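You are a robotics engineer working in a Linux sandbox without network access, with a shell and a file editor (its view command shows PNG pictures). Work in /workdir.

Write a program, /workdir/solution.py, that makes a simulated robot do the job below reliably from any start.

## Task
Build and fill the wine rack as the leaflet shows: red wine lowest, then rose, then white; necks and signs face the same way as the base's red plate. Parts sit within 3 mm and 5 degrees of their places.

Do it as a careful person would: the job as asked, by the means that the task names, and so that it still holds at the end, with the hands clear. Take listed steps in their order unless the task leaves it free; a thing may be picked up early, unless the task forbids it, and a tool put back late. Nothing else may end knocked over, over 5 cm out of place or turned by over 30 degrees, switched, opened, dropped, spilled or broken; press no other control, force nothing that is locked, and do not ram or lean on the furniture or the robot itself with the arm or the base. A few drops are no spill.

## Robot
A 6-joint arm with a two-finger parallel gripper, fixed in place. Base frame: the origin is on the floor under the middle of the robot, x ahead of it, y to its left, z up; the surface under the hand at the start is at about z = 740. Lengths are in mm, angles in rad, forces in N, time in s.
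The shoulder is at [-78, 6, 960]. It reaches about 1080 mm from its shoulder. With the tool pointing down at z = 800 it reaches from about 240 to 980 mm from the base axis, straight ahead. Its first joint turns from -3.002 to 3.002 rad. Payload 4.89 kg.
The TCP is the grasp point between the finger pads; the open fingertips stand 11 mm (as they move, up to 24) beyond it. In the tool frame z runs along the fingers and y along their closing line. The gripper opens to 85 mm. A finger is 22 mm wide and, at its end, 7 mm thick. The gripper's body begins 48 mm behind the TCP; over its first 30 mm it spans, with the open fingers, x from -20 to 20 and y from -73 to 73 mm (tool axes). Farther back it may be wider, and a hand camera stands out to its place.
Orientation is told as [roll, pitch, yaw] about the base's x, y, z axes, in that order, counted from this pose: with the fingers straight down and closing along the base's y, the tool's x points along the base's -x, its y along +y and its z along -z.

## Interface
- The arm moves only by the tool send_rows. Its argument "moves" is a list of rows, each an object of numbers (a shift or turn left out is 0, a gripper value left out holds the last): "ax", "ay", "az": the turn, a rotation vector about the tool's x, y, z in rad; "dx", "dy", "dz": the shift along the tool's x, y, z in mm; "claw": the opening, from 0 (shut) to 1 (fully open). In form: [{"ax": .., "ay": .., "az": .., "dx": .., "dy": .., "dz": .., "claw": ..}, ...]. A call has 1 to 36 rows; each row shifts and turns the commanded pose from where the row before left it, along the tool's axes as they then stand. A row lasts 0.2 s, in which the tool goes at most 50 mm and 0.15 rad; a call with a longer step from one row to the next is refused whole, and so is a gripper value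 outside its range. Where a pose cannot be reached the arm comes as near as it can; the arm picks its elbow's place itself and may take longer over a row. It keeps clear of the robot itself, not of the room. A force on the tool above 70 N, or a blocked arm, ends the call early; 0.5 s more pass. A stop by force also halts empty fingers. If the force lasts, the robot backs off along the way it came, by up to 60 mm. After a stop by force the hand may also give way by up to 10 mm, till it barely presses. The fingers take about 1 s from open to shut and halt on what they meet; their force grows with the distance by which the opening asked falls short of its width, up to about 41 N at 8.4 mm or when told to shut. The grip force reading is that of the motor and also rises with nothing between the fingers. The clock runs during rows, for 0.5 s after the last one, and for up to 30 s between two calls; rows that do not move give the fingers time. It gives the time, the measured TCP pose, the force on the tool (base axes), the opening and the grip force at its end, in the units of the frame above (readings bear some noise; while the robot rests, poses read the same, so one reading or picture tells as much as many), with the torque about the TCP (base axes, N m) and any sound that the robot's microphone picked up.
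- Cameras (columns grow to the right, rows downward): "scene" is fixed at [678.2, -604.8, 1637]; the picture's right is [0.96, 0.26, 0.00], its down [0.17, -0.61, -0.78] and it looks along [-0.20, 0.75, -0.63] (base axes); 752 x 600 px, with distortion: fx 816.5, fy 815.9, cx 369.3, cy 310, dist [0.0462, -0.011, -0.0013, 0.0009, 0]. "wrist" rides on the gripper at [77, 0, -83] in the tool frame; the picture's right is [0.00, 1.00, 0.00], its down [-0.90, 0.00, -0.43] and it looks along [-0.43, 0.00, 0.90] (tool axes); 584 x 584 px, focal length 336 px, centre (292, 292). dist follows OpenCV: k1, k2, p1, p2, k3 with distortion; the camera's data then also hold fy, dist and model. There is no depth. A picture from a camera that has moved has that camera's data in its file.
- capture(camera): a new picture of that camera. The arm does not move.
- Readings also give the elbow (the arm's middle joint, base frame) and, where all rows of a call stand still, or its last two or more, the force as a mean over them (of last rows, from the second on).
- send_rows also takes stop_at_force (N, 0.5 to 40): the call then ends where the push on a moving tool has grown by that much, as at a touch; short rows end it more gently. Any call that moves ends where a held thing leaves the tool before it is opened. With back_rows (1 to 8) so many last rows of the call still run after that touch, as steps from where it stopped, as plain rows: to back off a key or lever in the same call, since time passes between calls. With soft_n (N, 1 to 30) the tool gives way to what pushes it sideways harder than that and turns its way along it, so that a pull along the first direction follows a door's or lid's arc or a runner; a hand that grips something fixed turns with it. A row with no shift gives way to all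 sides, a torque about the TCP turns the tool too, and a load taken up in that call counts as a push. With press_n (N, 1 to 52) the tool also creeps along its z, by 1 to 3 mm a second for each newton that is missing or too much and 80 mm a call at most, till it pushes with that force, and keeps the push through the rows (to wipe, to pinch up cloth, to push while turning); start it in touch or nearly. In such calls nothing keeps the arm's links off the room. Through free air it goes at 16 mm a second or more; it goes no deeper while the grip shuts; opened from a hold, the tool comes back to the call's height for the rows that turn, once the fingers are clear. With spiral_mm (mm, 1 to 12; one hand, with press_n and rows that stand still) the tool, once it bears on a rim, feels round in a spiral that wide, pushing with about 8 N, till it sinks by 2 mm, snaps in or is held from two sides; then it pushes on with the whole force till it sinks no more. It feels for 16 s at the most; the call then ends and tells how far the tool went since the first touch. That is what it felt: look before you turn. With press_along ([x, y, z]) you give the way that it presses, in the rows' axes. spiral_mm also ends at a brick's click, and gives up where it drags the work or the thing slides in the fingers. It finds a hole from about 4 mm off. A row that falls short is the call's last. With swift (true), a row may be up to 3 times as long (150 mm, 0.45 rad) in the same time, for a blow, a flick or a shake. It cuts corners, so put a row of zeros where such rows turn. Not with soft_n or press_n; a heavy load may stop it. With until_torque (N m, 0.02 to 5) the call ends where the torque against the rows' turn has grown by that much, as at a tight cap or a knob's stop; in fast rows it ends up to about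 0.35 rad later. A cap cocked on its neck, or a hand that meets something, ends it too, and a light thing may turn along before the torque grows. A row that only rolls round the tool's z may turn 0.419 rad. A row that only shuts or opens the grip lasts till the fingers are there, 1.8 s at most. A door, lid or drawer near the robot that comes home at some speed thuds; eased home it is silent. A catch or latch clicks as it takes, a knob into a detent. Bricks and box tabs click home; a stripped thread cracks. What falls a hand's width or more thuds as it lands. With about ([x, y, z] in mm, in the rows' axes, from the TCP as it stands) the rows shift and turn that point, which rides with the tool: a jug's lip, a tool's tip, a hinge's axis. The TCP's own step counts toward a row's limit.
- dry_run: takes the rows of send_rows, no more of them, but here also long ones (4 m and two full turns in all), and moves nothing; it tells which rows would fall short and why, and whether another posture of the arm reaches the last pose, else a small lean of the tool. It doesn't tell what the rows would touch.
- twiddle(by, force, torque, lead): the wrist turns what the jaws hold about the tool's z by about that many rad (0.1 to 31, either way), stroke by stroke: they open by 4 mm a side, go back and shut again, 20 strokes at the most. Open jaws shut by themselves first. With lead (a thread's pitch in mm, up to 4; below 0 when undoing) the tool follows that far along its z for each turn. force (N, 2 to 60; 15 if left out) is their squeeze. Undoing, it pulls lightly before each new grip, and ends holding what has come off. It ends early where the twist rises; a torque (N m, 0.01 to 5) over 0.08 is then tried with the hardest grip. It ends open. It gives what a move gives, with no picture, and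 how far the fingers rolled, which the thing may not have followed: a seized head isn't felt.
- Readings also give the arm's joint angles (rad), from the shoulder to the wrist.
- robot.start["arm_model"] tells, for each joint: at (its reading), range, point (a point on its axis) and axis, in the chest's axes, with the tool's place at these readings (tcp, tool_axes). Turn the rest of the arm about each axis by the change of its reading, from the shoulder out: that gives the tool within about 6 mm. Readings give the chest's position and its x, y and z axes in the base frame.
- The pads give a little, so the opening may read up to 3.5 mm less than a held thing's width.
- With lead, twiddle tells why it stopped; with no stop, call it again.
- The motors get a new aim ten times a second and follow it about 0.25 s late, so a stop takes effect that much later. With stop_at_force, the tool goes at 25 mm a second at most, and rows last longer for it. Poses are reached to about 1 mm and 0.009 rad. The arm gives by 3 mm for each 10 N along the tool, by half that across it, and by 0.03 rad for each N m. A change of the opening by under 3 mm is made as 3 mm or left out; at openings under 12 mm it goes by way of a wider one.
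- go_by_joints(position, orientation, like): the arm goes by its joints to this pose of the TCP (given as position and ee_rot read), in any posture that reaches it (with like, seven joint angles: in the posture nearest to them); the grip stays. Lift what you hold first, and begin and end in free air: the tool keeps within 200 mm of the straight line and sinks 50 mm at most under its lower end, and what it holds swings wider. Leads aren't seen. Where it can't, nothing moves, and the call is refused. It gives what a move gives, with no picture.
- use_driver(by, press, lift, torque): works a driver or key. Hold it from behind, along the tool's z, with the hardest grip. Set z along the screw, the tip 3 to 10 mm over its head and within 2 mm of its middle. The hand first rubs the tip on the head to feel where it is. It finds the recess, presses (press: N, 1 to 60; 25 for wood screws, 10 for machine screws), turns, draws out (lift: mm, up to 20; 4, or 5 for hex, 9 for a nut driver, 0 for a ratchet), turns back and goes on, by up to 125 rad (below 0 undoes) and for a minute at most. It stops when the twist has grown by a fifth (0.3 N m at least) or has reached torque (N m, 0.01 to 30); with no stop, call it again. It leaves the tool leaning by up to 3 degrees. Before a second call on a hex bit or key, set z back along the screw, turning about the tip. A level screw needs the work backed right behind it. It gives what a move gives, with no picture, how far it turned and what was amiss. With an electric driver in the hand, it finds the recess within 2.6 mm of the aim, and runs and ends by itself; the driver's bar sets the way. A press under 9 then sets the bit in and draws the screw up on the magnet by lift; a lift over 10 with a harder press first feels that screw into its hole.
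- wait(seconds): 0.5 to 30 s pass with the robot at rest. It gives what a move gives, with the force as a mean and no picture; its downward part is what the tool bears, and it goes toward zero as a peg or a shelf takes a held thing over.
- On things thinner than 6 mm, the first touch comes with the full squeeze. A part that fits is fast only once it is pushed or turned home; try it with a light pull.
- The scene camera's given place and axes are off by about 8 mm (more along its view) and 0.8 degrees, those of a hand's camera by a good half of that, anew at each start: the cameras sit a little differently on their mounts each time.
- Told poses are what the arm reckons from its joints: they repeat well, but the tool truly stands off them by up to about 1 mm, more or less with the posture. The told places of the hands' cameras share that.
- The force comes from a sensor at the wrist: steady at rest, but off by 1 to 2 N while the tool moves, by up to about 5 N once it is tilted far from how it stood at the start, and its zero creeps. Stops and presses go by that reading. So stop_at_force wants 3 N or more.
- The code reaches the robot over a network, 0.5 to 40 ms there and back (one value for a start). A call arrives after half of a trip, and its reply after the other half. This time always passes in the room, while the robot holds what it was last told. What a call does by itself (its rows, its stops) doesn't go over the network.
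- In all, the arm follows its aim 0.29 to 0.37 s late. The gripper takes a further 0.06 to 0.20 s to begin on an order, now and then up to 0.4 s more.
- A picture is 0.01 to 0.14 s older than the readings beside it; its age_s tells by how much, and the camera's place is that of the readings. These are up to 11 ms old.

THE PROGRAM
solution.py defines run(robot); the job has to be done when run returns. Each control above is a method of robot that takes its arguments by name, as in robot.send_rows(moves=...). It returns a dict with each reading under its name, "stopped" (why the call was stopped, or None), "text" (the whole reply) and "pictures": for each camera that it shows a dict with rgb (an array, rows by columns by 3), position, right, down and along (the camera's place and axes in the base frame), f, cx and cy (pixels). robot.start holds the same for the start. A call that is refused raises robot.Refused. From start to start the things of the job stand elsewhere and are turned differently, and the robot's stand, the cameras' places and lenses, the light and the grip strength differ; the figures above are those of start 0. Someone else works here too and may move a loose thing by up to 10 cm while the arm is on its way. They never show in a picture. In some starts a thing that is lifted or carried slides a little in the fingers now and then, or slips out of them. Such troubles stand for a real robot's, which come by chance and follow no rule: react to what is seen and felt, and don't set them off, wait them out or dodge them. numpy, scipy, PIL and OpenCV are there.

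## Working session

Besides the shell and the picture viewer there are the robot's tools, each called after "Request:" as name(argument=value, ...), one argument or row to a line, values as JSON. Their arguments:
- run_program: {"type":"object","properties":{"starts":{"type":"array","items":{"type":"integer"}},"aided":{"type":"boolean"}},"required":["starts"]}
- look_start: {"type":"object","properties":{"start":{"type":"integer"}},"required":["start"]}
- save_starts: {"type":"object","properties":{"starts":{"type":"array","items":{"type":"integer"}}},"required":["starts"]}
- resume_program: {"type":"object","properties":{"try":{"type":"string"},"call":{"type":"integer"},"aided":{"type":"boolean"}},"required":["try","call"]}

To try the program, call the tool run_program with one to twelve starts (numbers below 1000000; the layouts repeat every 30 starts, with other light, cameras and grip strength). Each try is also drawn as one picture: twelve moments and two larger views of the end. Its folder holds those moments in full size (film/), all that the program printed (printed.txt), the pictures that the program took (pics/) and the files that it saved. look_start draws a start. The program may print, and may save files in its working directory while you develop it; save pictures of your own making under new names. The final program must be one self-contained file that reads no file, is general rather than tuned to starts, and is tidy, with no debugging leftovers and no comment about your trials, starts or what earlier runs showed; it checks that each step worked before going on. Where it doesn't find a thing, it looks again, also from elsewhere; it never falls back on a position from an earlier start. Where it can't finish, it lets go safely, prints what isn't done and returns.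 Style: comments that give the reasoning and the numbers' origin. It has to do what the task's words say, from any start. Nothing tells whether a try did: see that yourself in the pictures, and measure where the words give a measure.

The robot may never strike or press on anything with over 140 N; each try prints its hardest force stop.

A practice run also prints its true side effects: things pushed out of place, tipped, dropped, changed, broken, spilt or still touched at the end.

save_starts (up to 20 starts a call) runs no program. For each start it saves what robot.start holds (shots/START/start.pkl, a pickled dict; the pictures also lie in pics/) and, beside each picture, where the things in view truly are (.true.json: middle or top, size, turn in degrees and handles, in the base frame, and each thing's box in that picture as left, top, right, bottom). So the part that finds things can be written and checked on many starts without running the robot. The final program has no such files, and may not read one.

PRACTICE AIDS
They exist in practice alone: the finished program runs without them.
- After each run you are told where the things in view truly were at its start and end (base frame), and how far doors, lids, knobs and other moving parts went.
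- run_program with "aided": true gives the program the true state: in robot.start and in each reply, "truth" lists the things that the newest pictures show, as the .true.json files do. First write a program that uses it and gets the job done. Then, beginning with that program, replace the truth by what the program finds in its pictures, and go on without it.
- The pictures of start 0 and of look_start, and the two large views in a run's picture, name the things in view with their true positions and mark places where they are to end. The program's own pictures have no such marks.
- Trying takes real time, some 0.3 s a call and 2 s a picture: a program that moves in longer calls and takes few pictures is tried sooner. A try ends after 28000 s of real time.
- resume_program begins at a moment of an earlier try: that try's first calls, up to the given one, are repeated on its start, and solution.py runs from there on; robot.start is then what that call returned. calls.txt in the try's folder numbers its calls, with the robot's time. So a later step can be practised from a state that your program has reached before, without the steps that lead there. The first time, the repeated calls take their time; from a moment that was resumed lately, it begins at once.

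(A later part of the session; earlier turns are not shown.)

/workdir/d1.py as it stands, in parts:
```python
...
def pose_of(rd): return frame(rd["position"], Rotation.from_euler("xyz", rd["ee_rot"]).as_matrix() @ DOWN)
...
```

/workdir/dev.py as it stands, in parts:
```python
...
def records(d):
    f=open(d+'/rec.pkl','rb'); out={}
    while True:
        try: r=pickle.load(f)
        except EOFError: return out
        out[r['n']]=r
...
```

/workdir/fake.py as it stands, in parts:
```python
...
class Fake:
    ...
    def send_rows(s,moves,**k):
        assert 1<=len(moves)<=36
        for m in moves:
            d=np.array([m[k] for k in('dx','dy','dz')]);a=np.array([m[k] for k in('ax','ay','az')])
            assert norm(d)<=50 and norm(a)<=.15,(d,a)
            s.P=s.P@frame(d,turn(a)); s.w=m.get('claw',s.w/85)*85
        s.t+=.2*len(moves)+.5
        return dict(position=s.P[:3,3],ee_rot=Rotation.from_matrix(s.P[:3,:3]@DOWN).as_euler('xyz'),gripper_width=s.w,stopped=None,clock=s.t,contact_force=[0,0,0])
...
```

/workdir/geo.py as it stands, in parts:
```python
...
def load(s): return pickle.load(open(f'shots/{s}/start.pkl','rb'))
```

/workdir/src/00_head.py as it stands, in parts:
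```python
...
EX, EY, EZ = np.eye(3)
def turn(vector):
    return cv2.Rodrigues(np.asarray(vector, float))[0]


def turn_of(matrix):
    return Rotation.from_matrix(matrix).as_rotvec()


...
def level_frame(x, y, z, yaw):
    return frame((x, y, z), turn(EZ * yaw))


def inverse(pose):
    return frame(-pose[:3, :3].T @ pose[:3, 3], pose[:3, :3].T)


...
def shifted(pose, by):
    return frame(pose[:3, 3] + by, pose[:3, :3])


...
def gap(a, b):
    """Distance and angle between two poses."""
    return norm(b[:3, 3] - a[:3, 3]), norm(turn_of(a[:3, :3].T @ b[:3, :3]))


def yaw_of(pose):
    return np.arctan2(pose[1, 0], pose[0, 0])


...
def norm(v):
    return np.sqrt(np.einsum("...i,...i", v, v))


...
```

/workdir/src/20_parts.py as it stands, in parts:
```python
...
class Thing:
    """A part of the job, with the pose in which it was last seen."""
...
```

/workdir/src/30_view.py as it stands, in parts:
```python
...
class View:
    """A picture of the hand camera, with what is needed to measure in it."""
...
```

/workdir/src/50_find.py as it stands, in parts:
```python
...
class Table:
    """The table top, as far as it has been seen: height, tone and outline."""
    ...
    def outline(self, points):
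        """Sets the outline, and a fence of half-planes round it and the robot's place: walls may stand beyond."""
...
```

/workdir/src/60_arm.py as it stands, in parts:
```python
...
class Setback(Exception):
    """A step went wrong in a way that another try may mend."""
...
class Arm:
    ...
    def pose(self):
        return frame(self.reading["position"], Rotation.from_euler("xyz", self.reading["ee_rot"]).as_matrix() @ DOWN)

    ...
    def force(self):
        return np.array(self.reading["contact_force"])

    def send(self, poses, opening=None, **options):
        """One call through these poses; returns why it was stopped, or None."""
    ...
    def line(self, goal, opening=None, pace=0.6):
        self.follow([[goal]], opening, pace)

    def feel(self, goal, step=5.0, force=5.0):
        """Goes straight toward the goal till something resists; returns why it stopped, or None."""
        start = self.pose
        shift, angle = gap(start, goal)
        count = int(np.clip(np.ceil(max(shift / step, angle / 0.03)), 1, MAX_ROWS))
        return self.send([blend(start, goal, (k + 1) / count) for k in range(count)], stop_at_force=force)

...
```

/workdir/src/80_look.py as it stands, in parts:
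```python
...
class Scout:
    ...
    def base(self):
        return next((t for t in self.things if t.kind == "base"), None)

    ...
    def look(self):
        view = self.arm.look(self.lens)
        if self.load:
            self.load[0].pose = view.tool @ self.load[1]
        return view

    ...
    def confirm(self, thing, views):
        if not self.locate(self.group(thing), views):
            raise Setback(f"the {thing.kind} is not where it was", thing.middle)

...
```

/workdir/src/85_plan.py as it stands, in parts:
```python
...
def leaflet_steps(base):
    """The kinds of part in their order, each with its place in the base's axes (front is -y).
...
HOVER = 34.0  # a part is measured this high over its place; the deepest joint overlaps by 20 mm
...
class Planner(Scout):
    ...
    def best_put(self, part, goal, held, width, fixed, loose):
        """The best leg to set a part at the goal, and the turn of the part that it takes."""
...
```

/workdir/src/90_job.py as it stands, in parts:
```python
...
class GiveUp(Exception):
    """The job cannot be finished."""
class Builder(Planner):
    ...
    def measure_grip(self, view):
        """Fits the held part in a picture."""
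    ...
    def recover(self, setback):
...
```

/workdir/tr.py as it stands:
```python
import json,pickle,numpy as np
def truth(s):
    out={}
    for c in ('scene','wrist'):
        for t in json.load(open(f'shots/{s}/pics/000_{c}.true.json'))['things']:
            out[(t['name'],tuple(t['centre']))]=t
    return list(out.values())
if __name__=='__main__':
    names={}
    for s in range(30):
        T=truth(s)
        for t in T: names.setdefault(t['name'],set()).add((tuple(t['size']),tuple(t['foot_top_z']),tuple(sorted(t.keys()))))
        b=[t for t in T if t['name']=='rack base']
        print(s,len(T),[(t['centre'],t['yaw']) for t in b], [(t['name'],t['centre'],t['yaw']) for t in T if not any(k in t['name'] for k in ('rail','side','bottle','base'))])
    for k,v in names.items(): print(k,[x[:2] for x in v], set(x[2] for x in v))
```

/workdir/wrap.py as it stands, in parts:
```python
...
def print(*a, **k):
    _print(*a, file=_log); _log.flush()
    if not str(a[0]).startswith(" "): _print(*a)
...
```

```bash
cd /workdir && for r in runs/002_start1 runs/004_start0 runs/005_start0 runs/006_start0; do echo == $r; head -c 2500 $r/printed.txt; done; cat exp_head.py | head -50
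```

```text
== runs/002_start1
== runs/004_start0
['Refused', 'start']
move 5 [ 0.3 -0.6  0.8] [ 0.002  0.002 -0.   ] None [] [1.218, -0.023, 0.0, 1.573, 1.552, 1.569, 1.218] 0.69
clock: 1.7
position: [100.3, 499.4, 1150.8]
ee_rot: [0.002, 0.002, 0.0]
contact_force: [0.3, 0.1, 0.1]
ft_torque: [-0.05, 0.04, -0.03]
gripper_width: 85.1
grasp_force: 0.1
joint angles: [1.218, -0.023, 0.0, 1.573, 1.552, 1.569, 1.218]
elbow: [49.9, -6.8, 1385.1]
joints allow a turn about the tool's z of: [1.745, -4.189]
chest position: [0.2, -0.1, 960.0]
chest axes: [[1.0, -0.0001, 0.0], [0.0001, 1.0, 0.0], [0.0, 0.0, 1.0]]
dict_keys(['stopped', 'text', 'clock', 'position', 'ee_rot', 'contact_force', 'ft_torque', 'gripper_width', 'grasp_force', 'joint angles', 'elbow', "joints allow a turn about the tool's z of", 'chest position', 'chest axes', 'truth', 'pictures'])
move 9 [0.2 0.5 0.3] [-0.0039 -0.0037 -0.003 ] None [] [1.086, 0.145, 0.0, 1.396, 1.539, 1.576, 2.288] 0.92
move 8 [ 1.6 -0.9 -0.1] [0.    0.    0.321] None [] [1.079, 0.14, 0.0, 1.403, 1.543, 1.571, 3.06] 0.8
move 11 [ -13.6 -130.2  197.3] [-1.1082  0.7006  0.2668] None [] [1.079, 0.115, 0.0, 1.473, 1.653, 1.566, 3.058] 0.7
[204.0, 553.8, 1140.4]
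0.9163572788238525
Traceback (most recent call last):
  File "solution.py", line 45, in run
    look(e,P-V*40,V)
    ~~~~^^^^^^^^^^^^
  File "solution.py", line 28, in look
    move(eye-R@CAMP,R)
    ~~~~^^^^^^^^^^^^^^
  File "solution.py", line 10, in move
    p0,Ra=pose(st['r'])
          ~~~~^^^^^^^^^
  File "solution.py", line 4, in pose
    def pose(r): return np.array(r['position'],float), Rot.from_euler('xyz',r['ee_rot']).as_matrix()@R0
                                 ~^^^^^^^^^^^^
KeyError: 'position'
== runs/005_start0
['Refused', 'start']
move 5 [ 0.3 -0.6  0.8] [ 0.002  0.002 -0.   ] None [] [1.218, -0.023, 0.0, 1.573, 1.552, 1.569, 1.218] 0.64
clock: 1.7
position: [100.3, 499.4, 1150.8]
ee_rot: [0.002, 0.002, 0.0]
contact_force: [0.3, 0.1, 0.1]
ft_torque: [-0.05, 0.04, -0.03]
gripper_width: 85.1
grasp_force: 0.1
joint angles: [1.218, -0.023, 0.0, 1.573, 1.552, 1.569, 1.218]
elbow: [49.9, -6.8, 1385.1]
joints allow a turn about the tool's z of: [1.745, -4.189]
chest position: [0.2, -0.1, 960.0]
chest axes: [[1.0, -0.0001, 0.0], [0.0001, 1.0, 0.0], [0.0, 0.0, 1.0]]
dict_keys(['stopped', 'text', 'clock', 'position', 'ee_rot', 'contact_force', 'ft_torque', 'gripper_width', 'grasp_force', 'joint angles', 'elbow', "joints allow a turn about the tool's z of", 'chest position', 'chest axes', 'truth', 'pictures'])
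move 3 [0.4 0.1 0.3] [-0.0011 -0.0026  0.003 ] None [] [1.084, 0.141, 0.0, 1.4, 1.543, 1.573, 0.681] 0.52
move 4 [-0.8 -0.1 -0.5] [ 0.0023 -0.002  -0.002 ] None [] [1.086, 0.14, 0.0, 1.405, 1.548, 1.573, 0.237] 0.54
move 23 [ -4.7 -32.5  49.4] [-0.3201 -0.3499  0.5876] stopped in row 20: the arm was blocked; the commanded pose is now the measured one [] [1.038, 0.529, 0.0, 2.159, 3.924, 1.299, 2.581] 1.63
[ -4.6 -32.7  49.3]
1.047919511795044
move 6 [ -25.2 -226.3  100.5] [-0.3087 -0.3421  0.5626] stopped in row 2: the arm was blocked (forearm on something outside); the commanded pose is now the measured one [] [1.061, 0.524, 0.0, 2.124, 3.897, 1.335, 2.611] 0.89
[ -25.3 -226.2  100.7]
0.8188180923461914
move 6 [-112.  -143.1  101.6] [-0.2945 -0.3358  0.5513] stopped in row 2: the arm was blocked; the commanded pose is now the measured one [] [1.063, 0.534, 0.0, 2.108, 3.908, 1.346, 2.628] 0.49
[-112.  -143.2  101.6]
1.1114096641540527
move 6 [-176.8  -51.   115.3] [-0.2377 -0.3068  0.4746] stopped in row 3: the arm was blocked (forearm on something outside); the commanded pose is now the measured one [] [1.054, 0.56, 0.0, 2.047, 3.922, 1.389, 2.704] 0.92
[-176.8  -51.1  115.3]
0.8146307468414307
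move 5 [-35.2  -4.7  41.1] [-0.0048 -0.1185  0.1454] None [] [1.011, 0.81, 0.0, 1.883, 3.852, 1.627, 3.06] 0.56
[-35.3  -4.6  41.1]
1.135983943939209
move 3 [ 50.2 -75.1  36.4] [-0.0149 -0.1212  0.1454] None [] [1.028, 0.824, 0.0, 1.859, 3.836, 1.648, 3.061] 0.37
[ 50.1 -75.1  36.3]
0.7469346523284912
move 5 [ 127.7 -139.8   32.3] [-0.0215 -0.1316  0.1454] None [] [1.065, 0.845, 0.0, 1.824, 3.822, 1.684, 3.063] 0.4
[ 128.  -139.8   32.3]
0.8463573455810547
move 5 [ 131.4 -11== runs/006_start0
move 7 [0.7 0.1 0.5] [0.0041 0.0017 0.002 ] None [0.0, -0.5, 0.4]
move 5 [-0.4 -0.3 -1.2] [-0.0049 -0.001  -0.0008] None [3.3, -1.0, 1.0]
move 5 [0.7 0.  0.3] [-0.0114  0.0021 -0.0092] None [4.0, -1.7, 1.1]
move 3 [-0.6  1.3 -0.2] [0.003  0.0003 0.0023] None [3.9, -1.8, 0.8]
move 3 [ 0.9 -0.6 -0.1] [0.0052 0.0013 0.0043] None [4.4, -1.6, 1.2]
move 2 [ 1.9 -0.8  0.6] [-0.0044 -0.0021 -0.0058] None [4.4, -1.3, 1.4]
move 3 [-1.  -0.4  0.2] [-0.0056 -0.002   0.0005] None [4.0, -1.6, 1.4]
move 3 [ 0.   0.6 -0.1] [0.     0.0029 0.0023] None [4.1, -1.8, 1.2]
move 2 [-0.2 -0.3  0.4] [ 0.0015 -0.0024 -0.0054] None [2.8, -1.4, 0.8]
move 3 [ 1.2  0.3 -0. ] [-0.0011 -0.0023  0.0045] None [3.0, -1.3, 1.2]
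move 3 [-1.6 -0.4 -0.8] [ 0.005   0.0046 -0.0026] None [3.0, -1.0, 1.0]
move 8 [-0.8  0.5 -0.4] [-0.0011 -0.0057 -0.002 ] None [0.4, 0.1, 0.2]
move 4 [1. 0. 1.] [0.0013 0.0058 0.0016] None [0.7, -0.4, 0.7]
move 5 [-0.2 -0.7 -0.7] [-0.0002  0.0016  0.0016] None [3.1, -0.7, 0.6]
move 7 [ 0.  -0.4  0.4] [ 0.0009 -0.0035 -0.004 ] None [0.2, 0.2, 0.1]
move 5 [-1.3  0.1  0.1] [-0.0009  0.0009 -0.0004] None [-1.1, 0.3, 0.1]
import pickle, time
def pose(r): return np.array(r['position'],float), Rot.from_euler('xyz',r['ee_rot']).as_matrix()@R0
CAMP=np.array([77,0,-83.]); CAMR=np.array([[0,1,0],[-0.9023,0,-0.4311],[-0.4311,0,0.9023]]).T
def Rz(a): return rv([0,0,a])
class X:
    def __init__(s,robot): s.robot=robot; s.r=robot.start; s.shots=[]
    def move(s,p,R,claw=None,**kw):
        p=np.array(p,float)
        p0,Ra=pose(s.r)
        v=Rot.from_matrix(Ra.T@R).as_rotvec()
        n=int(max(1,np.ceil(np.linalg.norm(p-p0)/kw.pop('step',45)),np.ceil(np.linalg.norm(v)/0.14)))
        rows=[]
        for i in range(n):
            Ri=Ra@Rot.from_rotvec(v*i/n).as_matrix()
            d=Ri.T@(p-p0)/n
            rows.append(dict(dx=d[0],dy=d[1],dz=d[2],ax=v[0]/n,ay=v[1]/n,az=v[2]/n))
            if claw is not None: rows[-1]['claw']=claw
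        s.r=s.robot.send_rows(moves=rows,**kw)
        p1,R1=pose(s.r)
        print('move',n,np.round(p1-p,1),np.round(Rot.from_matrix(R1@R.T).as_rotvec(),4),s.r['stopped'],s.r['contact_force'])
    def look(s,eye,at,up):
        eye=np.array(eye,float); a=np.array(at)-eye; a/=np.linalg.norm(a)
        d=-np.array(up,float); d-=a*(a@d); d/=np.linalg.norm(d)
        Rc=np.array([np.cross(d,a),d,a]).T
        R=Rot.from_matrix(Rc@CAMR.T).as_matrix()
        s.move(eye-R@CAMP,R)
        s.snap()
    def snap(s,cam='wrist'):
        s.r=s.robot.wait(seconds=0.5)
        r=s.robot.capture(camera=cam)
        r['reading']=s.r
        s.shots.append(r)
    def save(s): pickle.dump(s.shots,open('shots.pkl','wb'))
def jmove(x,p,R,claw=None):
    p0,Ra=pose(x.r); qa=ik(p0,Ra); qb=ik(np.array(p,float),R)
    n=int(np.ceil(np.abs(qb-qa).max()/0.055)); rows=[]
    for i in range(1,n+1):
        p1,R1=fk(qa+(qb-qa)*i/n)[:2]
        d=Ra.T@(p1-p0); v=Rot.from_matrix(Ra.T@R1).as_rotvec(); p0,Ra=p1,R1
        if np.linalg.norm(d)>49 or np.linalg.norm(v)>.149:
            rows.append(dict(dx=d[0]/2,dy=d[1]/2,dz=d[2]/2,ax=v[0]/2,ay=v[1]/2,az=v[2]/2)); d=rv(v/2).T@d/2; v=v/2
        rows.append(dict(dx=d[0],dy=d[1],dz=d[2],ax=v[0],ay=v[1],az=v[2]))
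    for i in range(0,len(rows),36): x.r=x.robot.send_rows(moves=rows[i:i+36])
def grip(x,w):
    x.r=x.robot.send_rows(moves=[dict(claw=w/85)]); print('grip',w,x.r['gripper_width'],x.r['grasp_force'],x.r['clock'])head: cannot open 'runs/002_start1/printed.txt' for reading: No such file or directory
```

```bash
cd /workdir
cat > solution.py <<'E'
import numpy as np, pickle
def run(robot):
    out=[]
    def go(tag,rows,**k):
        r=robot.send_rows(moves=rows,**k); out.append((tag,rows,r['position'],r['ee_rot'],r['joint angles'],r['clock']))
    go('up',[dict(dz=-30,dx=-30)]*4)
    for i in range(12): go('x+.3',[dict(dx=.3)])
    for i in range(12): go('x-.3',[dict(dx=-.3)])
    for i in range(12): go('z+1',[dict(dz=1)])
    for i in range(12): go('z+4',[dict(dz=4)])
    for i in range(12): go('rz+.002',[dict(az=.002)])
    for i in range(12): go('rz-.002',[dict(az=-.002)])
    for i in range(6): go('still',[dict(dz=0)]*3)
    for i in range(6):
        go('z-30',[dict(dz=-10)]*3); go('z+30',[dict(dz=10)]*3)
    for i in range(6):
        go('z-30',[dict(dz=-10)]*3); go('z+30s',[dict(dz=2)]*15,stop_at_force=8)
    for i in range(4):
        go('y-60',[dict(dy=-20)]*3); go('y+60',[dict(dy=20)]*3)
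    pickle.dump(out,open('out.pkl','wb'))
E
```

```text
(no output)
```

Request:
run_program(
  starts=[18],
)

```text
start 18: the program ran to its end; ended at 132 s after 111 calls; force stops 0; side effects: none; picture: runs/013_start18/film.png
truly, at the start (base frame, mm): rack base middle [529.0, 496.0, 758.0], turned -30.0 degrees; dark neck rail middle [317.0, 718.0, 762.0], turned -46.0 degrees; oak bottle rail middle [229.0, 591.0, 758.0], turned -42.0 degrees; red wine quarter bottle middle [711.0, 395.0, 834.0], turned -42.0 degrees; red wine quarter bottle middle [860.0, 100.0, 834.0], turned 141.0 degrees; pale side board middle [603.0, 316.0, 773.0], turned 39.0 degrees; pale side board middle [623.0, 270.0, 773.0], turned 47.0 degrees; dark neck rail middle [348.0, 749.0, 762.0], turned -45.0 degrees; oak bottle rail middle [232.0, 647.0, 758.0], turned -47.0 degrees; rose wine quarter bottle middle [752.0, 607.0, 834.0], turned -70.0 degrees; rose wine quarter bottle middle [590.0, 686.0, 834.0], turned -164.0 degrees; pale side board middle [670.0, 260.0, 773.0], turned 41.0 degrees; pale side board middle [737.0, 248.0, 773.0], turned 39.0 degrees; dark neck rail middle [373.0, 783.0, 762.0], turned -43.0 degrees; oak bottle rail middle [272.0, 676.0, 758.0], turned -45.0 degrees; white wine quarter bottle middle [984.0, 446.0, 834.0], turned -146.0 degrees
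truly, at the end (base frame, mm): rack base middle [529.0, 496.0, 758.0], turned -30.0 degrees; dark neck rail middle [317.0, 718.0, 762.0], turned -46.0 degrees; oak bottle rail middle [229.0, 591.0, 758.0], turned -42.0 degrees; red wine quarter bottle middle [711.0, 395.0, 834.0], turned -42.0 degrees; red wine quarter bottle middle [860.0, 100.0, 834.0], turned 141.0 degrees; pale side board middle [603.0, 316.0, 773.0], turned 39.0 degrees; pale side board middle [623.0, 270.0, 773.0], turned 47.0 degrees; dark neck rail middle [348.0, 749.0, 762.0], turned -45.0 degrees; oak bottle rail middle [232.0, 647.0, 758.0], turned -47.0 degrees; rose wine quarter bottle middle [752.0, 607.0, 834.0], turned -70.0 degrees; rose wine quarter bottle middle [590.0, 686.0, 834.0], turned -164.0 degrees; pale side board middle [670.0, 260.0, 773.0], turned 41.0 degrees; pale side board middle [737.0, 248.0, 773.0], turned 39.0 degrees; dark neck rail middle [373.0, 783.0, 762.0], turned -43.0 degrees; oak bottle rail middle [272.0, 676.0, 758.0], turned -45.0 degrees; white wine quarter bottle middle [984.0, 446.0, 834.0], turned -146.0 degrees
```

```bash
cd /workdir && python -c "
import pickle,numpy as np
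np.set_printoptions(precision=1,suppress=True,linewidth=200)
o=pickle.load(open('runs/013_start18/out.pkl','rb'))
p=np.array(o[0][2]); r=np.zeros(3)
for tag,rows,pos,rot,q,t in o:
    if tag!='up':
        for m in rows: p=p+[-m.get('dx',0),m.get('dy',0),-m.get('dz',0)]; r=r+[0,0,-m.get('az',0)]
    print(tag.ljust(8),np.array(pos)-p,((np.array(rot)-r)*1e3).round())
"
```

```text
up       [0. 0. 0.] [0. 2. 2.]
x+.3     [ 0.   0.  -0.1] [0. 2. 2.]
x+.3     [-0.7  0.2  0.2] [0. 2. 2.]
x+.3     [-0.4  0.2  0.2] [0. 2. 2.]
x+.3     [-0.1  0.2  0.2] [0. 2. 2.]
x+.3     [0.2 0.2 0.2] [0. 2. 2.]
x+.3     [-0.3  0.5  0.1] [0. 2. 2.]
x+.3     [-0.   0.5  0.1] [0. 2. 2.]
x+.3     [0.3 0.5 0.1] [0. 2. 2.]
x+.3     [-0.4  0.6 -0.1] [0. 2. 2.]
x+.3     [ 0.1  0.5 -0.1] [0. 2. 2.]
x+.3     [-0.4  0.4  0.1] [0. 2. 2.]
x+.3     [-0.   0.3  0. ] [0. 2. 2.]
x-.3     [-0.3  0.3  0. ] [0. 2. 2.]
x-.3     [-0.6  0.3  0. ] [0. 2. 2.]
x-.3     [-0.1  0.2  0.2] [0. 2. 2.]
x-.3     [-0.7  0.3  0.2] [0. 2. 2.]
x-.3     [-0.9  0.3  0.2] [0. 2. 2.]
x-.3     [-0.1  0.4  0.2] [0. 2. 2.]
x-.3     [-0.5  0.4  0.2] [0. 2. 2.]
x-.3     [-0.8  0.4  0.2] [0. 2. 2.]
x-.3     [ 0.2 -0.1  0.2] [0. 2. 2.]
x-.3     [-0.2 -0.1  0.2] [0. 2. 2.]
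x-.3     [-0.5 -0.1  0.2] [0. 2. 2.]
x-.3     [0.1 0.1 0.2] [0. 2. 2.]
z+1      [ 0.1 -0.2  0.1] [0. 2. 2.]
z+1      [-0.2 -0.1  0. ] [0. 2. 2.]
z+1      [0.1 0.  0.3] [0. 2. 2.]
z+1      [0.1 0.1 0. ] [0. 2. 2.]
z+1      [-0.1 -0.2 -0.1] [0. 2. 2.]
z+1      [0. 0. 0.] [0. 2. 2.]
z+1      [ 0.  -0.1  0. ] [0. 2. 2.]
z+1      [ 0.  -0.2  0.3] [0. 2. 2.]
z+1      [0.1 0.  0. ] [0. 2. 2.]
z+1      [-0.1 -0.1  0.2] [0. 2. 2.]
z+1      [ 0.  -0.2  0.1] [0. 2. 2.]
z+1      [0.1 0.  0.2] [0. 2. 2.]
z+4      [-0.1 -0.1 -0.1] [0. 2. 2.]
z+4      [0.2 0.  0. ] [0. 2. 2.]
z+4      [ 0.2 -0.1 -0.1] [0. 2. 2.]
z+4      [-0.1 -0.1  0.1] [0. 2. 2.]
z+4      [0.  0.  0.3] [0. 2. 2.]
z+4      [-0.1 -0.1  0.4] [0. 2. 2.]
z+4      [-0.1 -0.1 -0.3] [0. 2. 2.]
z+4      [ 0.  -0.2  0.1] [0. 2. 2.]
z+4      [ 0.2 -0.1  0.5] [0. 2. 2.]
z+4      [-0.1 -0.4  0.4] [0. 2. 2.]
z+4      [ 0.  -0.1  0.3] [0. 2. 2.]
z+4      [0.  0.  0.2] [0. 2. 2.]
rz+.002  [-0.1  0.   0.2] [0. 2. 4.]
rz+.002  [-0.1  0.   0.2] [0. 2. 6.]
rz+.002  [-0.1  0.   0.2] [ 0.  2. -1.]
rz+.002  [-0.1  0.   0.2] [0. 2. 1.]
rz+.002  [-0.1  0.   0.2] [0. 2. 3.]
rz+.002  [-0.1  0.   0.2] [0. 2. 5.]
rz+.002  [-0.1  0.   0.2] [0. 2. 7.]
rz+.002  [-0.1  0.   0.2] [0. 2. 0.]
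rz+.002  [-0.1  0.   0.2] [0. 2. 2.]
rz+.002  [-0.1  0.1  0.2] [0. 2. 4.]
rz+.002  [-0.1  0.   0.2] [0. 2. 6.]
rz+.002  [-0.1  0.   0.2] [ 0.  2. -1.]
rz-.002  [-0.1  0.   0.2] [ 0.  2. -3.]
rz-.002  [-0.1  0.1  0.3] [0. 2. 4.]
rz-.002  [-0.1  0.1  0.3] [0. 2. 2.]
rz-.002  [-0.1  0.1  0.3] [0. 2. 0.]
rz-.002  [-0.1  0.1  0.3] [ 0.  2. -2.]
rz-.002  [-0.1  0.1  0.3] [0. 2. 5.]
rz-.002  [-0.1  0.1  0.3] [0. 2. 3.]
rz-.002  [-0.1  0.1  0.3] [0. 2. 1.]
rz-.002  [-0.1  0.1  0.3] [ 0.  2. -1.]
rz-.002  [-0.1  0.1  0.3] [ 0.  2. -3.]
rz-.002  [-0.1  0.1  0.3] [0. 2. 4.]
rz-.002  [0.  0.1 0.3] [0. 2. 2.]
still    [0.  0.1 0.3] [0. 2. 2.]
still    [0.  0.1 0.3] [0. 2. 2.]
still    [0.  0.1 0.3] [0. 2. 2.]
still    [0.  0.1 0.3] [0. 2. 2.]
still    [0.  0.1 0.3] [0. 2. 2.]
still    [0.  0.1 0.3] [0. 2. 2.]
z-30     [-0.3  0.  -0.3] [0. 2. 2.]
z+30     [-0.2  0.1  0.1] [0. 2. 2.]
z-30     [-0.6  0.1  0. ] [0. 2. 2.]
z+30     [-0.3  0.1  0.1] [0. 2. 2.]
z-30     [-0.5  0.1 -0.3] [0. 2. 2.]
z+30     [-0.3  0.2  0.2] [0. 2. 2.]
z-30     [-0.5  0.2  0. ] [0. 2. 2.]
z+30     [-0.1  0.3  0. ] [0. 2. 2.]
z-30     [-0.8  0.   0.4] [0. 2. 2.]
z+30     [-0.3  0.   0.5] [0. 2. 2.]
z-30     [-0.7  0.1 -0.1] [0. 2. 2.]
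z+30     [-0.2  0.   0.2] [0. 2. 2.]
z-30     [-0.5  0.1 -0.2] [0. 2. 2.]
z+30s    [-0.5  0.2  0.1] [0. 2. 2.]
z-30     [-0.5  0.1  0. ] [0. 2. 2.]
z+30s    [-0.2  0.1  0.2] [0. 2. 2.]
z-30     [-0.5  0.1  0.2] [0. 2. 2.]
z+30s    [-0.3  0.2  0.5] [0. 2. 2.]
z-30     [-0.8  0.   0.4] [0. 2. 2.]
z+30s    [-0.2  0.1  0.2] [0. 2. 2.]
z-30     [-0.8  0.2  0.2] [0. 2. 2.]
z+30s    [-0.2  0.2  0.2] [0. 2. 2.]
z-30     [-0.5  0.1 -0.1] [0. 2. 2.]
z+30s    [-0.1  0.3  0.4] [0. 2. 2.]
y-60     [-0.2  0.4  0.3] [2. 2. 2.]
y+60     [-0.3  0.1 -0.1] [-2.  2.  2.]
y-60     [-0.1  0.4  0.1] [2. 2. 2.]
y+60     [-0.5  0.3 -0.5] [-2.  2.  2.]
y-60     [-0.3  0.3  0.2] [2. 2. 2.]
y+60     [-1.   0.   0.1] [-2.  2.  2.]
y-60     [-0.5  0.6  0.3] [2. 2. 2.]
y+60     [-0.4 -0.1  0.2] [-2.  2.  2.]
```

```bash
cd /workdir && cat > d5.py <<'E'
from d1 import *
for d in ('runs/012_start15','runs/011_start31','runs/012_start14'):
    R=records(d); rd=[R[n]['reading'] for n in R if 'reading' in R[n] and not R[n]['reading']['stopped']]
    P=np.array([r['position'] for r in rd]); E=np.array([r['ee_rot'] for r in rd])
    print(d,len(P))
    def conc(x,g): z=np.exp(2j*np.pi*x/g).mean(0); return np.abs(z).round(2),(np.angle(z)/2/np.pi).round(2)
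    print(' pos',conc(P,1.0))
    best=[]
    for a in np.radians(np.arange(0,90,0.01)):
        best.append(conc(P@turn(EZ*a)[:,0],1.0)[0])
    print(' best yaw',np.argmax(best)*0.01,max(best))
    print(' euler',conc(np.degrees(E),.5))
    Q=np.array([r['joint angles'] for r in rd]); print(' joints',conc(np.degrees(Q),.5)[0],conc(np.degrees(Q),.1)[0])
E
python d5.py
```

```text
runs/012_start15 250
 pos (array([0.11, 0.02, 0.03]), array([ 0.11, -0.17, -0.26]))
 best yaw 79.68 0.22
 euler (array([0.03, 0.08, 0.06]), array([-0.43,  0.03, -0.13]))
 joints [0.04 0.01 1.   0.12 0.09 0.02 0.08] [0.59 0.61 1.   0.55 0.59 0.56 0.54]
runs/011_start31 272
 pos (array([0.06, 0.13, 0.1 ]), array([-0.44,  0.35, -0.09]))
 best yaw 17.11 0.2
 euler (array([0.07, 0.12, 0.18]), array([-0.02,  0.47,  0.5 ]))
 joints [0.03 0.04 1.   0.05 0.07 0.06 0.04] [0.57 0.56 1.   0.57 0.53 0.54 0.56]
runs/012_start14 110
 pos (array([0.1 , 0.03, 0.16]), array([ 0.35, -0.12,  0.03]))
 best yaw 22.25 0.33
 euler (array([0.12, 0.08, 0.16]), array([ 0.3 , -0.2 ,  0.27]))
 joints [0.09 0.06 1.   0.07 0.03 0.15 0.1 ] [0.55 0.6  1.   0.53 0.48 0.58 0.62]
```

```bash
cd /workdir && cat > d5.py <<'E'
from d1 import *
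D=[]
for d in ('runs/012_start15','runs/011_start31','runs/012_start14','runs/012_start18','runs/012_start7'):
    R=records(d); rd=[R[n]['reading'] for n in R if 'reading' in R[n]]
    for a,b in zip(rd,rd[1:]):
        A,B=pose_of(a),pose_of(b); s,r=gap(A,B)
        if not a['stopped'] and not b['stopped'] and 3<s<70 and r<.03 and abs(a['contact_force'][2]-b['contact_force'][2])<.7:
            dp=B[:3,3]-A[:3,3]; dr=turn_of(B[:3,:3]@A[:3,:3].T)
            D.append([dp,A[:3,:3].T@dp,dr,A[:3,:3].T@dr,np.array(b['ee_rot'])-a['ee_rot']])
D=np.array(D); print(len(D))
def conc(x,g): return np.cos(2*np.pi*x/g).mean(0).round(2)
print('pos base',conc(D[:,0],1),'tool',conc(D[:,1],1))
k=norm(D[:,2])>.005; q=np.radians(.5)
print('rot base',conc(D[k,2],q),'tool',conc(D[k,3],q),'euler',conc(D[k,4],q),k.sum())
print((D[k,2]*1e3).round()[:20].tolist())
print((D[:,0]).round(1)[:30].tolist())
E
python d5.py
```

```text
171
pos base [0.12 0.1  0.05] tool [ 0.05  0.15 -0.06]
rot base [0.07 0.11 0.77] tool [0.02 0.28 0.55] euler [0.12 0.26 0.62] 102
[[-7.0, -6.0, -0.0], [7.0, 6.0, 0.0], [-12.0, 1.0, -9.0], [0.0, 0.0, -8.0], [-3.0, -0.0, -8.0], [6.0, 4.0, -27.0], [1.0, 1.0, -7.0], [4.0, 3.0, -10.0], [1.0, 12.0, 9.0], [5.0, 2.0, -5.0], [-1.0, -1.0, 9.0], [6.0, 6.0, -0.0], [-8.0, -7.0, -0.0], [-14.0, 2.0, -0.0], [4.0, -7.0, -0.0], [-12.0, 2.0, -0.0], [-4.0, 7.0, 9.0], [-1.0, 11.0, 9.0], [5.0, -5.0, -21.0], [-7.0, -5.0, -9.0]]
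[[-0.1, 0.1, -25.7], [-0.9, 0.8, -60.3], [-1.0, 0.1, -9.4], [-0.3, 0.2, 45.1], [0.8, -0.3, -25.1], [-0.1, 0.0, -59.7], [-2.4, 0.5, -5.4], [0.1, 0.0, 44.7], [0.0, -0.2, -9.2], [19.0, -9.6, 38.8], [14.2, -15.2, -10.3], [34.6, -40.2, -27.7], [-0.4, 1.3, -7.9], [9.0, -22.7, 37.4], [0.5, 0.0, -59.7], [-1.0, -0.7, -6.6], [-0.8, 0.8, -25.9], [-0.4, -0.4, -59.9], [0.2, 0.0, 33.9], [-1.2, -0.8, -8.4], [0.0, 0.1, 44.9], [0.2, 0.1, -23.7], [-1.0, 1.4, -61.2], [0.0, 2.0, -9.1], [0.0, 0.0, 44.9], [-0.7, 0.6, -24.7], [0.5, 0.2, -59.6], [-0.3, -0.3, 42.6], [9.1, -19.6, -10.9], [27.2, -47.2, -28.9]]
```

```bash
cd /workdir && cat > d5.py <<'E'
from d1 import *
q=np.radians(.5)
def conc(x,g): return np.cos(2*np.pi*x/g).mean(0).round(2)
for d in ('runs/012_start15','runs/011_start31','runs/012_start14','runs/012_start18','runs/012_start7'):
    R=records(d); rd=[R[n]['reading'] for n in R if 'reading' in R[n]]; D=[]
    for a,b in zip(rd,rd[1:]):
        A,B=pose_of(a),pose_of(b); s,r=gap(A,B)
        if not a['stopped'] and not b['stopped'] and 3<s<70 and r<.03 and abs(a['contact_force'][2]-b['contact_force'][2])<.7:
            dp=B[:3,3]-A[:3,3]; dr=turn_of(B[:3,:3]@A[:3,:3].T)
            D.append((dp,dr,A,a['joint angles'][0]))
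    print(d,len(D))
    for dp,dr,A,q0 in D:
        if norm(dr[:2])>.006 and norm(dr[:2])<.0105: print('   dir',round(np.degrees(np.arctan2(dr[1],dr[0]))%90),'toolyaw',round(np.degrees(yaw_of(A))%90),'q0',round(np.degrees(q0)%90),'tilt',round(np.degrees(np.arccos(-A[2,2]))),dp.round(1),(dr*1e3).round())
E
python d5.py | head -70
```

```text
runs/012_start15 64
   dir 43 toolyaw 55 q0 66 tilt 0 [ -0.1   0.1 -25.7] [-7. -6. -0.]
   dir 43 toolyaw 55 q0 66 tilt 0 [ -0.9   0.8 -60.3] [7. 6. 0.]
   dir 30 toolyaw 42 q0 59 tilt 62 [ 14.2 -15.2 -10.3] [  6.   4. -27.]
   dir 46 toolyaw 46 q0 74 tilt 0 [  0.2   0.1 -23.7] [ 6.  6. -0.]
   dir 30 toolyaw 44 q0 62 tilt 0 [ -0.7   0.6 -24.7] [ 4. -7. -0.]
   dir 30 toolyaw 29 q0 43 tilt 62 [  9.1 -19.6 -10.9] [-4.  7.  9.]
   dir 46 toolyaw 29 q0 25 tilt 45 [  9.7 -14.5 -18.7] [  5.  -5. -21.]
   dir 33 toolyaw 48 q0 8 tilt 0 [ -0.1  -0.1 -24.5] [-7. -5. -9.]
   dir 32 toolyaw 45 q0 67 tilt 0 [  0.1   0.1 -59.9] [-5.  8. -1.]
   dir 74 toolyaw 13 q0 8 tilt 53 [ 19.4   5.1 -15.8] [ 8. -2. -1.]
   dir 35 toolyaw 52 q0 41 tilt 0 [ 1.3 -1.3 -6. ] [ 6.  4. -9.]
   dir 36 toolyaw 48 q0 0 tilt 0 [  0.2   0.  -60.2] [-5.  7. -0.]
   dir 44 toolyaw 51 q0 36 tilt 0 [ 0.9 -0.9 -7. ] [-6. -6. -1.]
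   dir 30 toolyaw 43 q0 68 tilt 15 [  5.6  -5.  -25.1] [-7. -4.  1.]
   dir 31 toolyaw 43 q0 67 tilt 15 [ 10.  -11.4 -58.3] [ 8.  5. -1.]
   dir 29 toolyaw 51 q0 36 tilt 15 [-0.1 -1.6 -9.6] [-4.  7. -2.]
   dir 39 toolyaw 51 q0 36 tilt 15 [ 7.   9.3 41.1] [-6.  7.  1.]
runs/011_start31 66
   dir 54 toolyaw 14 q0 82 tilt 0 [  0.    0.3 -59.8] [-5. -7.  0.]
   dir 45 toolyaw 45 q0 75 tilt 0 [ -0.6  -0.8 -24.7] [-6.  6.  0.]
   dir 51 toolyaw 4 q0 32 tilt 62 [  3.1 -54.3 -28.2] [ -6.  -7. -11.]
   dir 42 toolyaw 50 q0 25 tilt 0 [  0.1  -0.4 -59.5] [-5. -5. -8.]
   dir 12 toolyaw 52 q0 17 tilt 0 [ -0.2  -0.1 -59.4] [ 2. -8.  0.]
   dir 55 toolyaw 35 q0 49 tilt 0 [ 1.5  0.4 -5.2] [-5. -7.  0.]
   dir 48 toolyaw 48 q0 74 tilt 0 [ -0.9   0.2 -24.5] [ -5.   5. -10.]
   dir 54 toolyaw 55 q0 8 tilt 62 [-43.5  30.5 -28.7] [-7.  5.  9.]
   dir 56 toolyaw 39 q0 17 tilt 62 [-32.5  41.3 -28.7] [-5. -8. -2.]
   dir 61 toolyaw 45 q0 12 tilt 0 [  0.5  -0.2 -25.7] [ 6. -4. -7.]
   dir 59 toolyaw 45 q0 12 tilt 0 [  0.   -0.5 -60. ] [-7.  4. -0.]
   dir 58 toolyaw 44 q0 66 tilt 0 [  0.5   0.1 -59.6] [-7.  4.  0.]
   dir 49 toolyaw 30 q0 21 tilt 0 [ 0.2 -0.2 -7.4] [-7.  6.  0.]
   dir 65 toolyaw 30 q0 21 tilt 0 [ -0.4   0.6 -24.9] [-8.  4. -0.]
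   dir 81 toolyaw 30 q0 21 tilt 0 [  0.4  -0.4 -60.1] [ 6. -1. -0.]
   dir 39 toolyaw 71 q0 42 tilt 62 [  7.   20.8 -12. ] [-5.  6. -2.]
   dir 43 toolyaw 31 q0 56 tilt 29 [ 0.4 -0.2 -8.2] [-7.  7. -0.]
   dir 52 toolyaw 31 q0 56 tilt 29 [-15.4  15.7  36.2] [-6. -8. -1.]
   dir 52 toolyaw 58 q0 17 tilt 62 [-29.2 -43.8 -27.6] [ 7. -6. -8.]
   dir 62 toolyaw 44 q0 1 tilt 0 [  0.3   0.  -25.4] [ 6. -3. -7.]
   dir 61 toolyaw 45 q0 74 tilt 0 [  0.2  -1.4 -24.7] [-4. -6. -9.]
   dir 16 toolyaw 34 q0 51 tilt 0 [ 0.3  0.3 -9.2] [-3.  9.  7.]
runs/012_start14 26
   dir 12 toolyaw 42 q0 75 tilt 0 [ -0.9  -1.  -25.3] [-2.  8. -9.]
   dir 5 toolyaw 45 q0 66 tilt 0 [ -0.2   0.2 -59.9] [ 1. -8.  9.]
   dir 55 toolyaw 30 q0 22 tilt 53 [-25.1  40.5 -36.1] [ 6.  8. -1.]
   dir 7 toolyaw 52 q0 54 tilt 0 [ 0.6 -0.6 -7.3] [-10.  -1.   0.]
   dir 89 toolyaw 53 q0 14 tilt 0 [ -0.4  -0.3 -60.2] [-9.  0.  0.]
   dir 7 toolyaw 52 q0 46 tilt 0 [-0.5  2.9 -7.5] [-10.  -1.  -0.]
runs/012_start18 4
   dir 82 toolyaw 46 q0 62 tilt 0 [ -0.1  -1.  -24.1] [-10.   1. -10.]
   dir 81 toolyaw 45 q0 62 tilt 0 [  0.1   1.8 -59.5] [1. 8. 9.]
   dir 84 toolyaw 60 q0 37 tilt 0 [ 0.4  1.1 -8.9] [ 1. 10.  0.]
runs/012_start7 11
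   dir 26 toolyaw 44 q0 46 tilt 0 [-0.1  0.  -9.1] [9. 4. 0.]
   dir 15 toolyaw 47 q0 66 tilt 0 [ -1.1  -0.2 -25.1] [-9. -2. -0.]
   dir 11 toolyaw 47 q0 67 tilt 0 [  0.1  -0.3 -59.8] [8. 2. 0.]
   dir 88 toolyaw 3 q0 63 tilt 53 [ 47.3   3.1 -36.4] [-0. -7.  7.]
   dir 17 toolyaw 1 q0 28 tilt 28 [-0.2 -0.3 -9.7] [  2.  -6. -10.]
```

```bash
cd /workdir
cat > mkres.py <<'E'
import sys,pickle,base64,zlib,glob,os
from dev import records
d,n=sys.argv[1],int(sys.argv[2]); R=records(d); st=(R.get(n+1) or R[n])['state']
assert R[n]['name']!='capture'
blob=base64.b64encode(zlib.compress(pickle.dumps(st))).decode()
tail=f'''
import base64 as _b64, zlib as _z
_ST=_pk.loads(_z.decompress(_b64.b64decode("{blob}")))
_N0={n}
_B1=Builder
class Builder(_B1):
    def __init__(self, robot):
        robot.start=dict(robot.start); real=View.__init__; learn=Table.learn
        robot.start["pictures"]={{"wrist":None}}; View.__init__=lambda *a:None; Table.learn=lambda *a:None
        super().__init__(robot); View.__init__=real; Table.learn=learn; robot.n=_N0
        self.lens.offset,self.lens.doubt=_ST["lens"]; self.table.outline(_ST["hull"]); self.table.tone=_ST["tone"]
        self.table.samples=[np.tile(_ST["tone"],(20000,1))]
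        for k,P,b,f in _ST["things"]:
            t=Thing(k,P); t.faced=f; self.things.append(t)
            if b is not None: self.built[t]=b
        if _ST["load"]: self.load=(Thing(_ST["load"][0],self.arm.pose@_ST["load"][1]),_ST["load"][1])
        self.resumed=True
    def take_stock(self):
        if self.resumed:
            self.resumed=False
            if "_first" in globals(): return _first(self)
            return self.recover(Setback("resumed",self.arm.pose[:3,3]))
        super().take_stock()
'''
src=''.join(open(f).read() for f in sorted(glob.glob('src/*.py')))+open('wrap.py').read()+tail+''.join(open(f).read() for f in sys.argv[3:])
open('solution.py','w').write(src); compile(src,'solution.py','exec')
E
cat > x1.py <<'E'
def _first(self):
    part=self.load[0]; place=leaflet_steps(self.base)[0][1]
    leg,spin=self.best_put(part,self.base.pose@place,inverse(self.load[1]),16,self.fixed,self.loose)
    def tool(h,off=(0,0,0)):
        return shifted(self.base.pose@place@level_frame(off[0],off[1],0,off[2]/92)@spin@inverse(self.load[1]),h*EZ)
    grip0=self.load[1]
    for off in [(0,0,0),(1.2,0,0),(-1.2,0,0),(0,1.2,0),(0,-1.2,0),(0,0,1.2),(0,0,-1.2),(1.5,1.5,0),(-1.5,-1,-1)]:
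        out=[]
        for S in range(4):
            v=self.look(); self.load=(part,grip0); part.pose=v.tool@grip0; self.measure_grip(v); b0=self.base.pose; self.confirm(self.base,[v])
            self.arm.line(tool(12,off),pace=.2); t0=self.arm.reading["clock"]
            e=inverse(self.base.pose@place)@self.arm.pose@self.load[1]@inverse(spin)
            def down(h): return shifted(self.arm.pose,EZ*(tool(h)[2,3]-self.arm.pose[2,3]))
            if S==0: self.arm.feel(down(-4),2,8)
            if S==1: self.arm.feel(down(-8),2,20)
            if S>=2:
                self.arm.feel(down(-4),2,5); ax=[float(x) for x in self.arm.pose[2,:3]*-1]
                if S==2: self.arm.send([self.arm.pose]*8,press_n=10,soft_n=1,press_along=ax)
                if S==3: self.arm.send([self.arm.pose]*8,press_n=10,spiral_mm=2,press_along=ax)
            out.append(f"S{S} e({e[0,3]:.1f},{e[1,3]:.1f},{yaw_of(e)*92:.1f}) h{self.arm.pose[2,3]-tool(0)[2,3]:.1f} F{self.arm.force[2]:.0f} t{self.arm.reading['clock']-t0:.0f} b{gap(b0,self.base.pose)[0]:.1f}")
            self.arm.line(shifted(self.arm.pose,12*EZ),pace=.2); self.arm.line(tool(HOVER),pace=.2)
        print(str(off)," | ".join(out))
    raise GiveUp("x")
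E
python mkres.py runs/012_start18 49 x1.py
```

```text
(no output)
```

Request:
resume_program(
  try="012_start18",
  call=49,
)

```text
start 18: the program ran to its end; ended at 133 s after 9 calls; force stops 0; side effects: rack body rail2 is still touched; picture: runs/014_start18/film.png
truly, at the start (base frame, mm): rack base middle [529.0, 496.0, 758.0], turned -30.0 degrees; dark neck rail middle [317.0, 718.0, 762.0], turned -46.0 degrees; oak bottle rail middle [229.0, 591.0, 758.0], turned -42.0 degrees; red wine quarter bottle middle [711.0, 395.0, 834.0], turned -42.0 degrees; red wine quarter bottle middle [860.0, 100.0, 834.0], turned 141.0 degrees; pale side board middle [603.0, 316.0, 773.0], turned 39.0 degrees; pale side board middle [623.0, 270.0, 773.0], turned 47.0 degrees; dark neck rail middle [348.0, 749.0, 762.0], turned -45.0 degrees; oak bottle rail middle [232.0, 647.0, 758.0], turned -47.0 degrees; rose wine quarter bottle middle [752.0, 607.0, 834.0], turned -70.0 degrees; rose wine quarter bottle middle [590.0, 686.0, 834.0], turned -164.0 degrees; pale side board middle [670.0, 260.0, 773.0], turned 41.0 degrees; pale side board middle [737.0, 248.0, 773.0], turned 39.0 degrees; dark neck rail middle [373.0, 783.0, 762.0], turned -43.0 degrees; oak bottle rail middle [272.0, 676.0, 758.0], turned -45.0 degrees; white wine quarter bottle middle [984.0, 446.0, 834.0], turned -146.0 degrees
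truly, at the end (base frame, mm): rack base middle [528.0, 497.0, 758.0], turned -29.0 degrees; dark neck rail middle [317.0, 718.0, 762.0], turned -46.0 degrees; oak bottle rail middle [229.0, 591.0, 758.0], turned -42.0 degrees; red wine quarter bottle middle [711.0, 395.0, 834.0], turned -42.0 degrees; red wine quarter bottle middle [860.0, 100.0, 834.0], turned 141.0 degrees; pale side board middle [603.0, 316.0, 773.0], turned 39.0 degrees; pale side board middle [623.0, 270.0, 773.0], turned 47.0 degrees; dark neck rail middle [348.0, 749.0, 762.0], turned -45.0 degrees; oak bottle rail middle [232.0, 647.0, 758.0], turned -47.0 degrees; rose wine quarter bottle middle [752.0, 607.0, 834.0], turned -70.0 degrees; rose wine quarter bottle middle [590.0, 686.0, 834.0], turned -164.0 degrees; pale side board middle [670.0, 260.0, 773.0], turned 41.0 degrees; pale side board middle [737.0, 248.0, 773.0], turned 39.0 degrees; dark neck rail middle [373.0, 783.0, 762.0], turned -43.0 degrees; oak bottle rail middle [554.0, 545.0, 785.0], turned 151.0 degrees; white wine quarter bottle middle [984.0, 446.0, 834.0], turned -146.0 degrees
CRASH ~~~~~~~~^^
  File "solution.py", line 1847, in build
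    self.take_stock()
    ~~~~~~~~~~~~~~~^^
  File "solution.py", line 1929, in take_stock
    if "_first" in globals(): return _first(self)
                                     ~~~~~~^^^^^^
  File "solution.py", line 1952, in _first
    self.arm.line(shifted(self.arm.pose,12*EZ),pace=.2); self.arm.line(tool(HOVER),pace=.2)
    ~~~~~~~~~~~~~^^^^^^^^^^^^^^^^^^^^^^^^^^^^^^^^^^^^^^
  File "solution.py", line 993, in line
    self.follow([[goal]], opening, pace)
    ~~~~~~~~~~~^^^^^^^^^^^^^^^^^^^^^^^^^
  File "solution.py", line 990, in follow
    raise Setback("the arm fell short of its aim")
<run_path>.Setback: the arm fell short of its aim

real s 14 cpu 1
```

```bash
cd /workdir && head -40 runs/014_start18/log.txt | cut -c1-250; python -c "
from dev import *
R=records('runs/014_start18')
for n in R:
  if 'reading' in R[n]: r=R[n]['reading']; print(n,r['position'],r['ee_rot'],r['contact_force'],r['ft_torque'],r['stopped'],{k:v for k,v in R[n]['args'].items() if k!='moves'},len(R[n]['args']['moves']))"
```

```text
  # 50
   in hand 0.9 176 [-1.1   0.12 -0.71] [-0.001 -0.005 -0.001]
   locate base 1 0.95 251.0 [0.824 0.002]
  # 52 stopped: stopped in row 8: the force on the tool changed by as much as was asked; the commanded pose now lies on the row's line, as far along as the tool got
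  # 55
   in hand 0.83 175 [-0.89  0.03  0.44] [-0.     0.003 -0.001]
   locate base 1 0.87 262.0 [0.723 0.003]
   short clock: 133.1
position: [554.9, 544.6, 805.4]
ee_rot: [-0.002, -0.003, -0.515]
contact_force: [0.4, -1.3, -1.6]
ft_torque: [-0.06, -0.04, 0.1]
gripper_width: 16.1
grasp_force: 35.0
joint angles: [0.651, 0.773, 0.0, 1.382, 2.154, 1.576, 1.166]
elbow: [292.1, 186.0, 1264.1]
joints allow a turn about the tool's z of: [1.745, -4.189]
chest position: [0.3, 0.0, 960.0]
chest axes: [[1.0, 0.0, 0.0], [0.0, 1.0, 0.0], [0.0, 0.0, 1.0]] [[ -0.87    0.493   0.004 555.9  ]
 [  0.493   0.87   -0.002 543.4  ]
 [ -0.005  -0.     -1.    814.1  ]
 [  0.      0.      0.      1.   ]]
CRASH ~~~~~~~~^^
  File "solution.py", line 1847, in build
    self.take_stock()
    ~~~~~~~~~~~~~~~^^
  File "solution.py", line 1929, in take_stock
    if "_first" in globals(): return _first(self)
                                     ~~~~~~^^^^^^
  File "solution.py", line 1952, in _first
    self.arm.line(shifted(self.arm.pose,12*EZ),pace=.2); self.arm.line(tool(HOVER),pace=.2)
    ~~~~~~~~~~~~~^^^^^^^^^^^^^^^^^^^^^^^^^^^^^^^^^^^^^^
  File "solution.py", line 993, in line
    self.follow([[goal]], opening, pace)
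    ~~~~~~~~~~~^^^^^^^^^^^^^^^^^^^^^^^^^
  File "solution.py", line 990, in follow
    raise Setback("the arm fell short of its aim")
<run_path>.Setback: the arm fell short of its aim

real s 14 cpu 1
51 [555.7, 544.0, 813.6] [-0.002, 0.009, -0.518] [0.0, 0.2, -0.7] [-0.03, 0.0, 0.0] None {} 6
52 [556.2, 543.4, 805.9] [0.0, -0.002, -0.517] [1.2, -0.3, -1.2] [-0.07, -0.11, 0.0] stopped in row 8: the force on the tool changed by as much as was asked; the commanded pose now lies on the row's line, as far along as the tool got {'stop_at_force': 8} 9
53 [555.9, 544.6, 818.4] [-0.003, 0.006, -0.517] [-0.5, 0.2, -1.2] [-0.03, -0.08, -0.02] None {} 5
54 [555.7, 543.3, 835.0] [-0.003, 0.006, -0.517] [0.3, -0.1, -1.5] [0.02, 0.02, -0.01] None {} 5
56 [554.7, 544.0, 814.8] [-0.002, -0.004, -0.516] [-0.2, 0.3, -0.3] [-0.03, -0.04, 0.02] None {} 6
57 [555.9, 543.4, 802.1] [0.0, -0.005, -0.516] [-1.3, -5.8, 17.5] [-0.05, 0.14, 0.05] None {'stop_at_force': 20} 11
58 [554.9, 544.6, 805.4] [-0.002, -0.003, -0.515] [0.4, -1.3, -1.6] [-0.06, -0.04, 0.1] None {} 5
```

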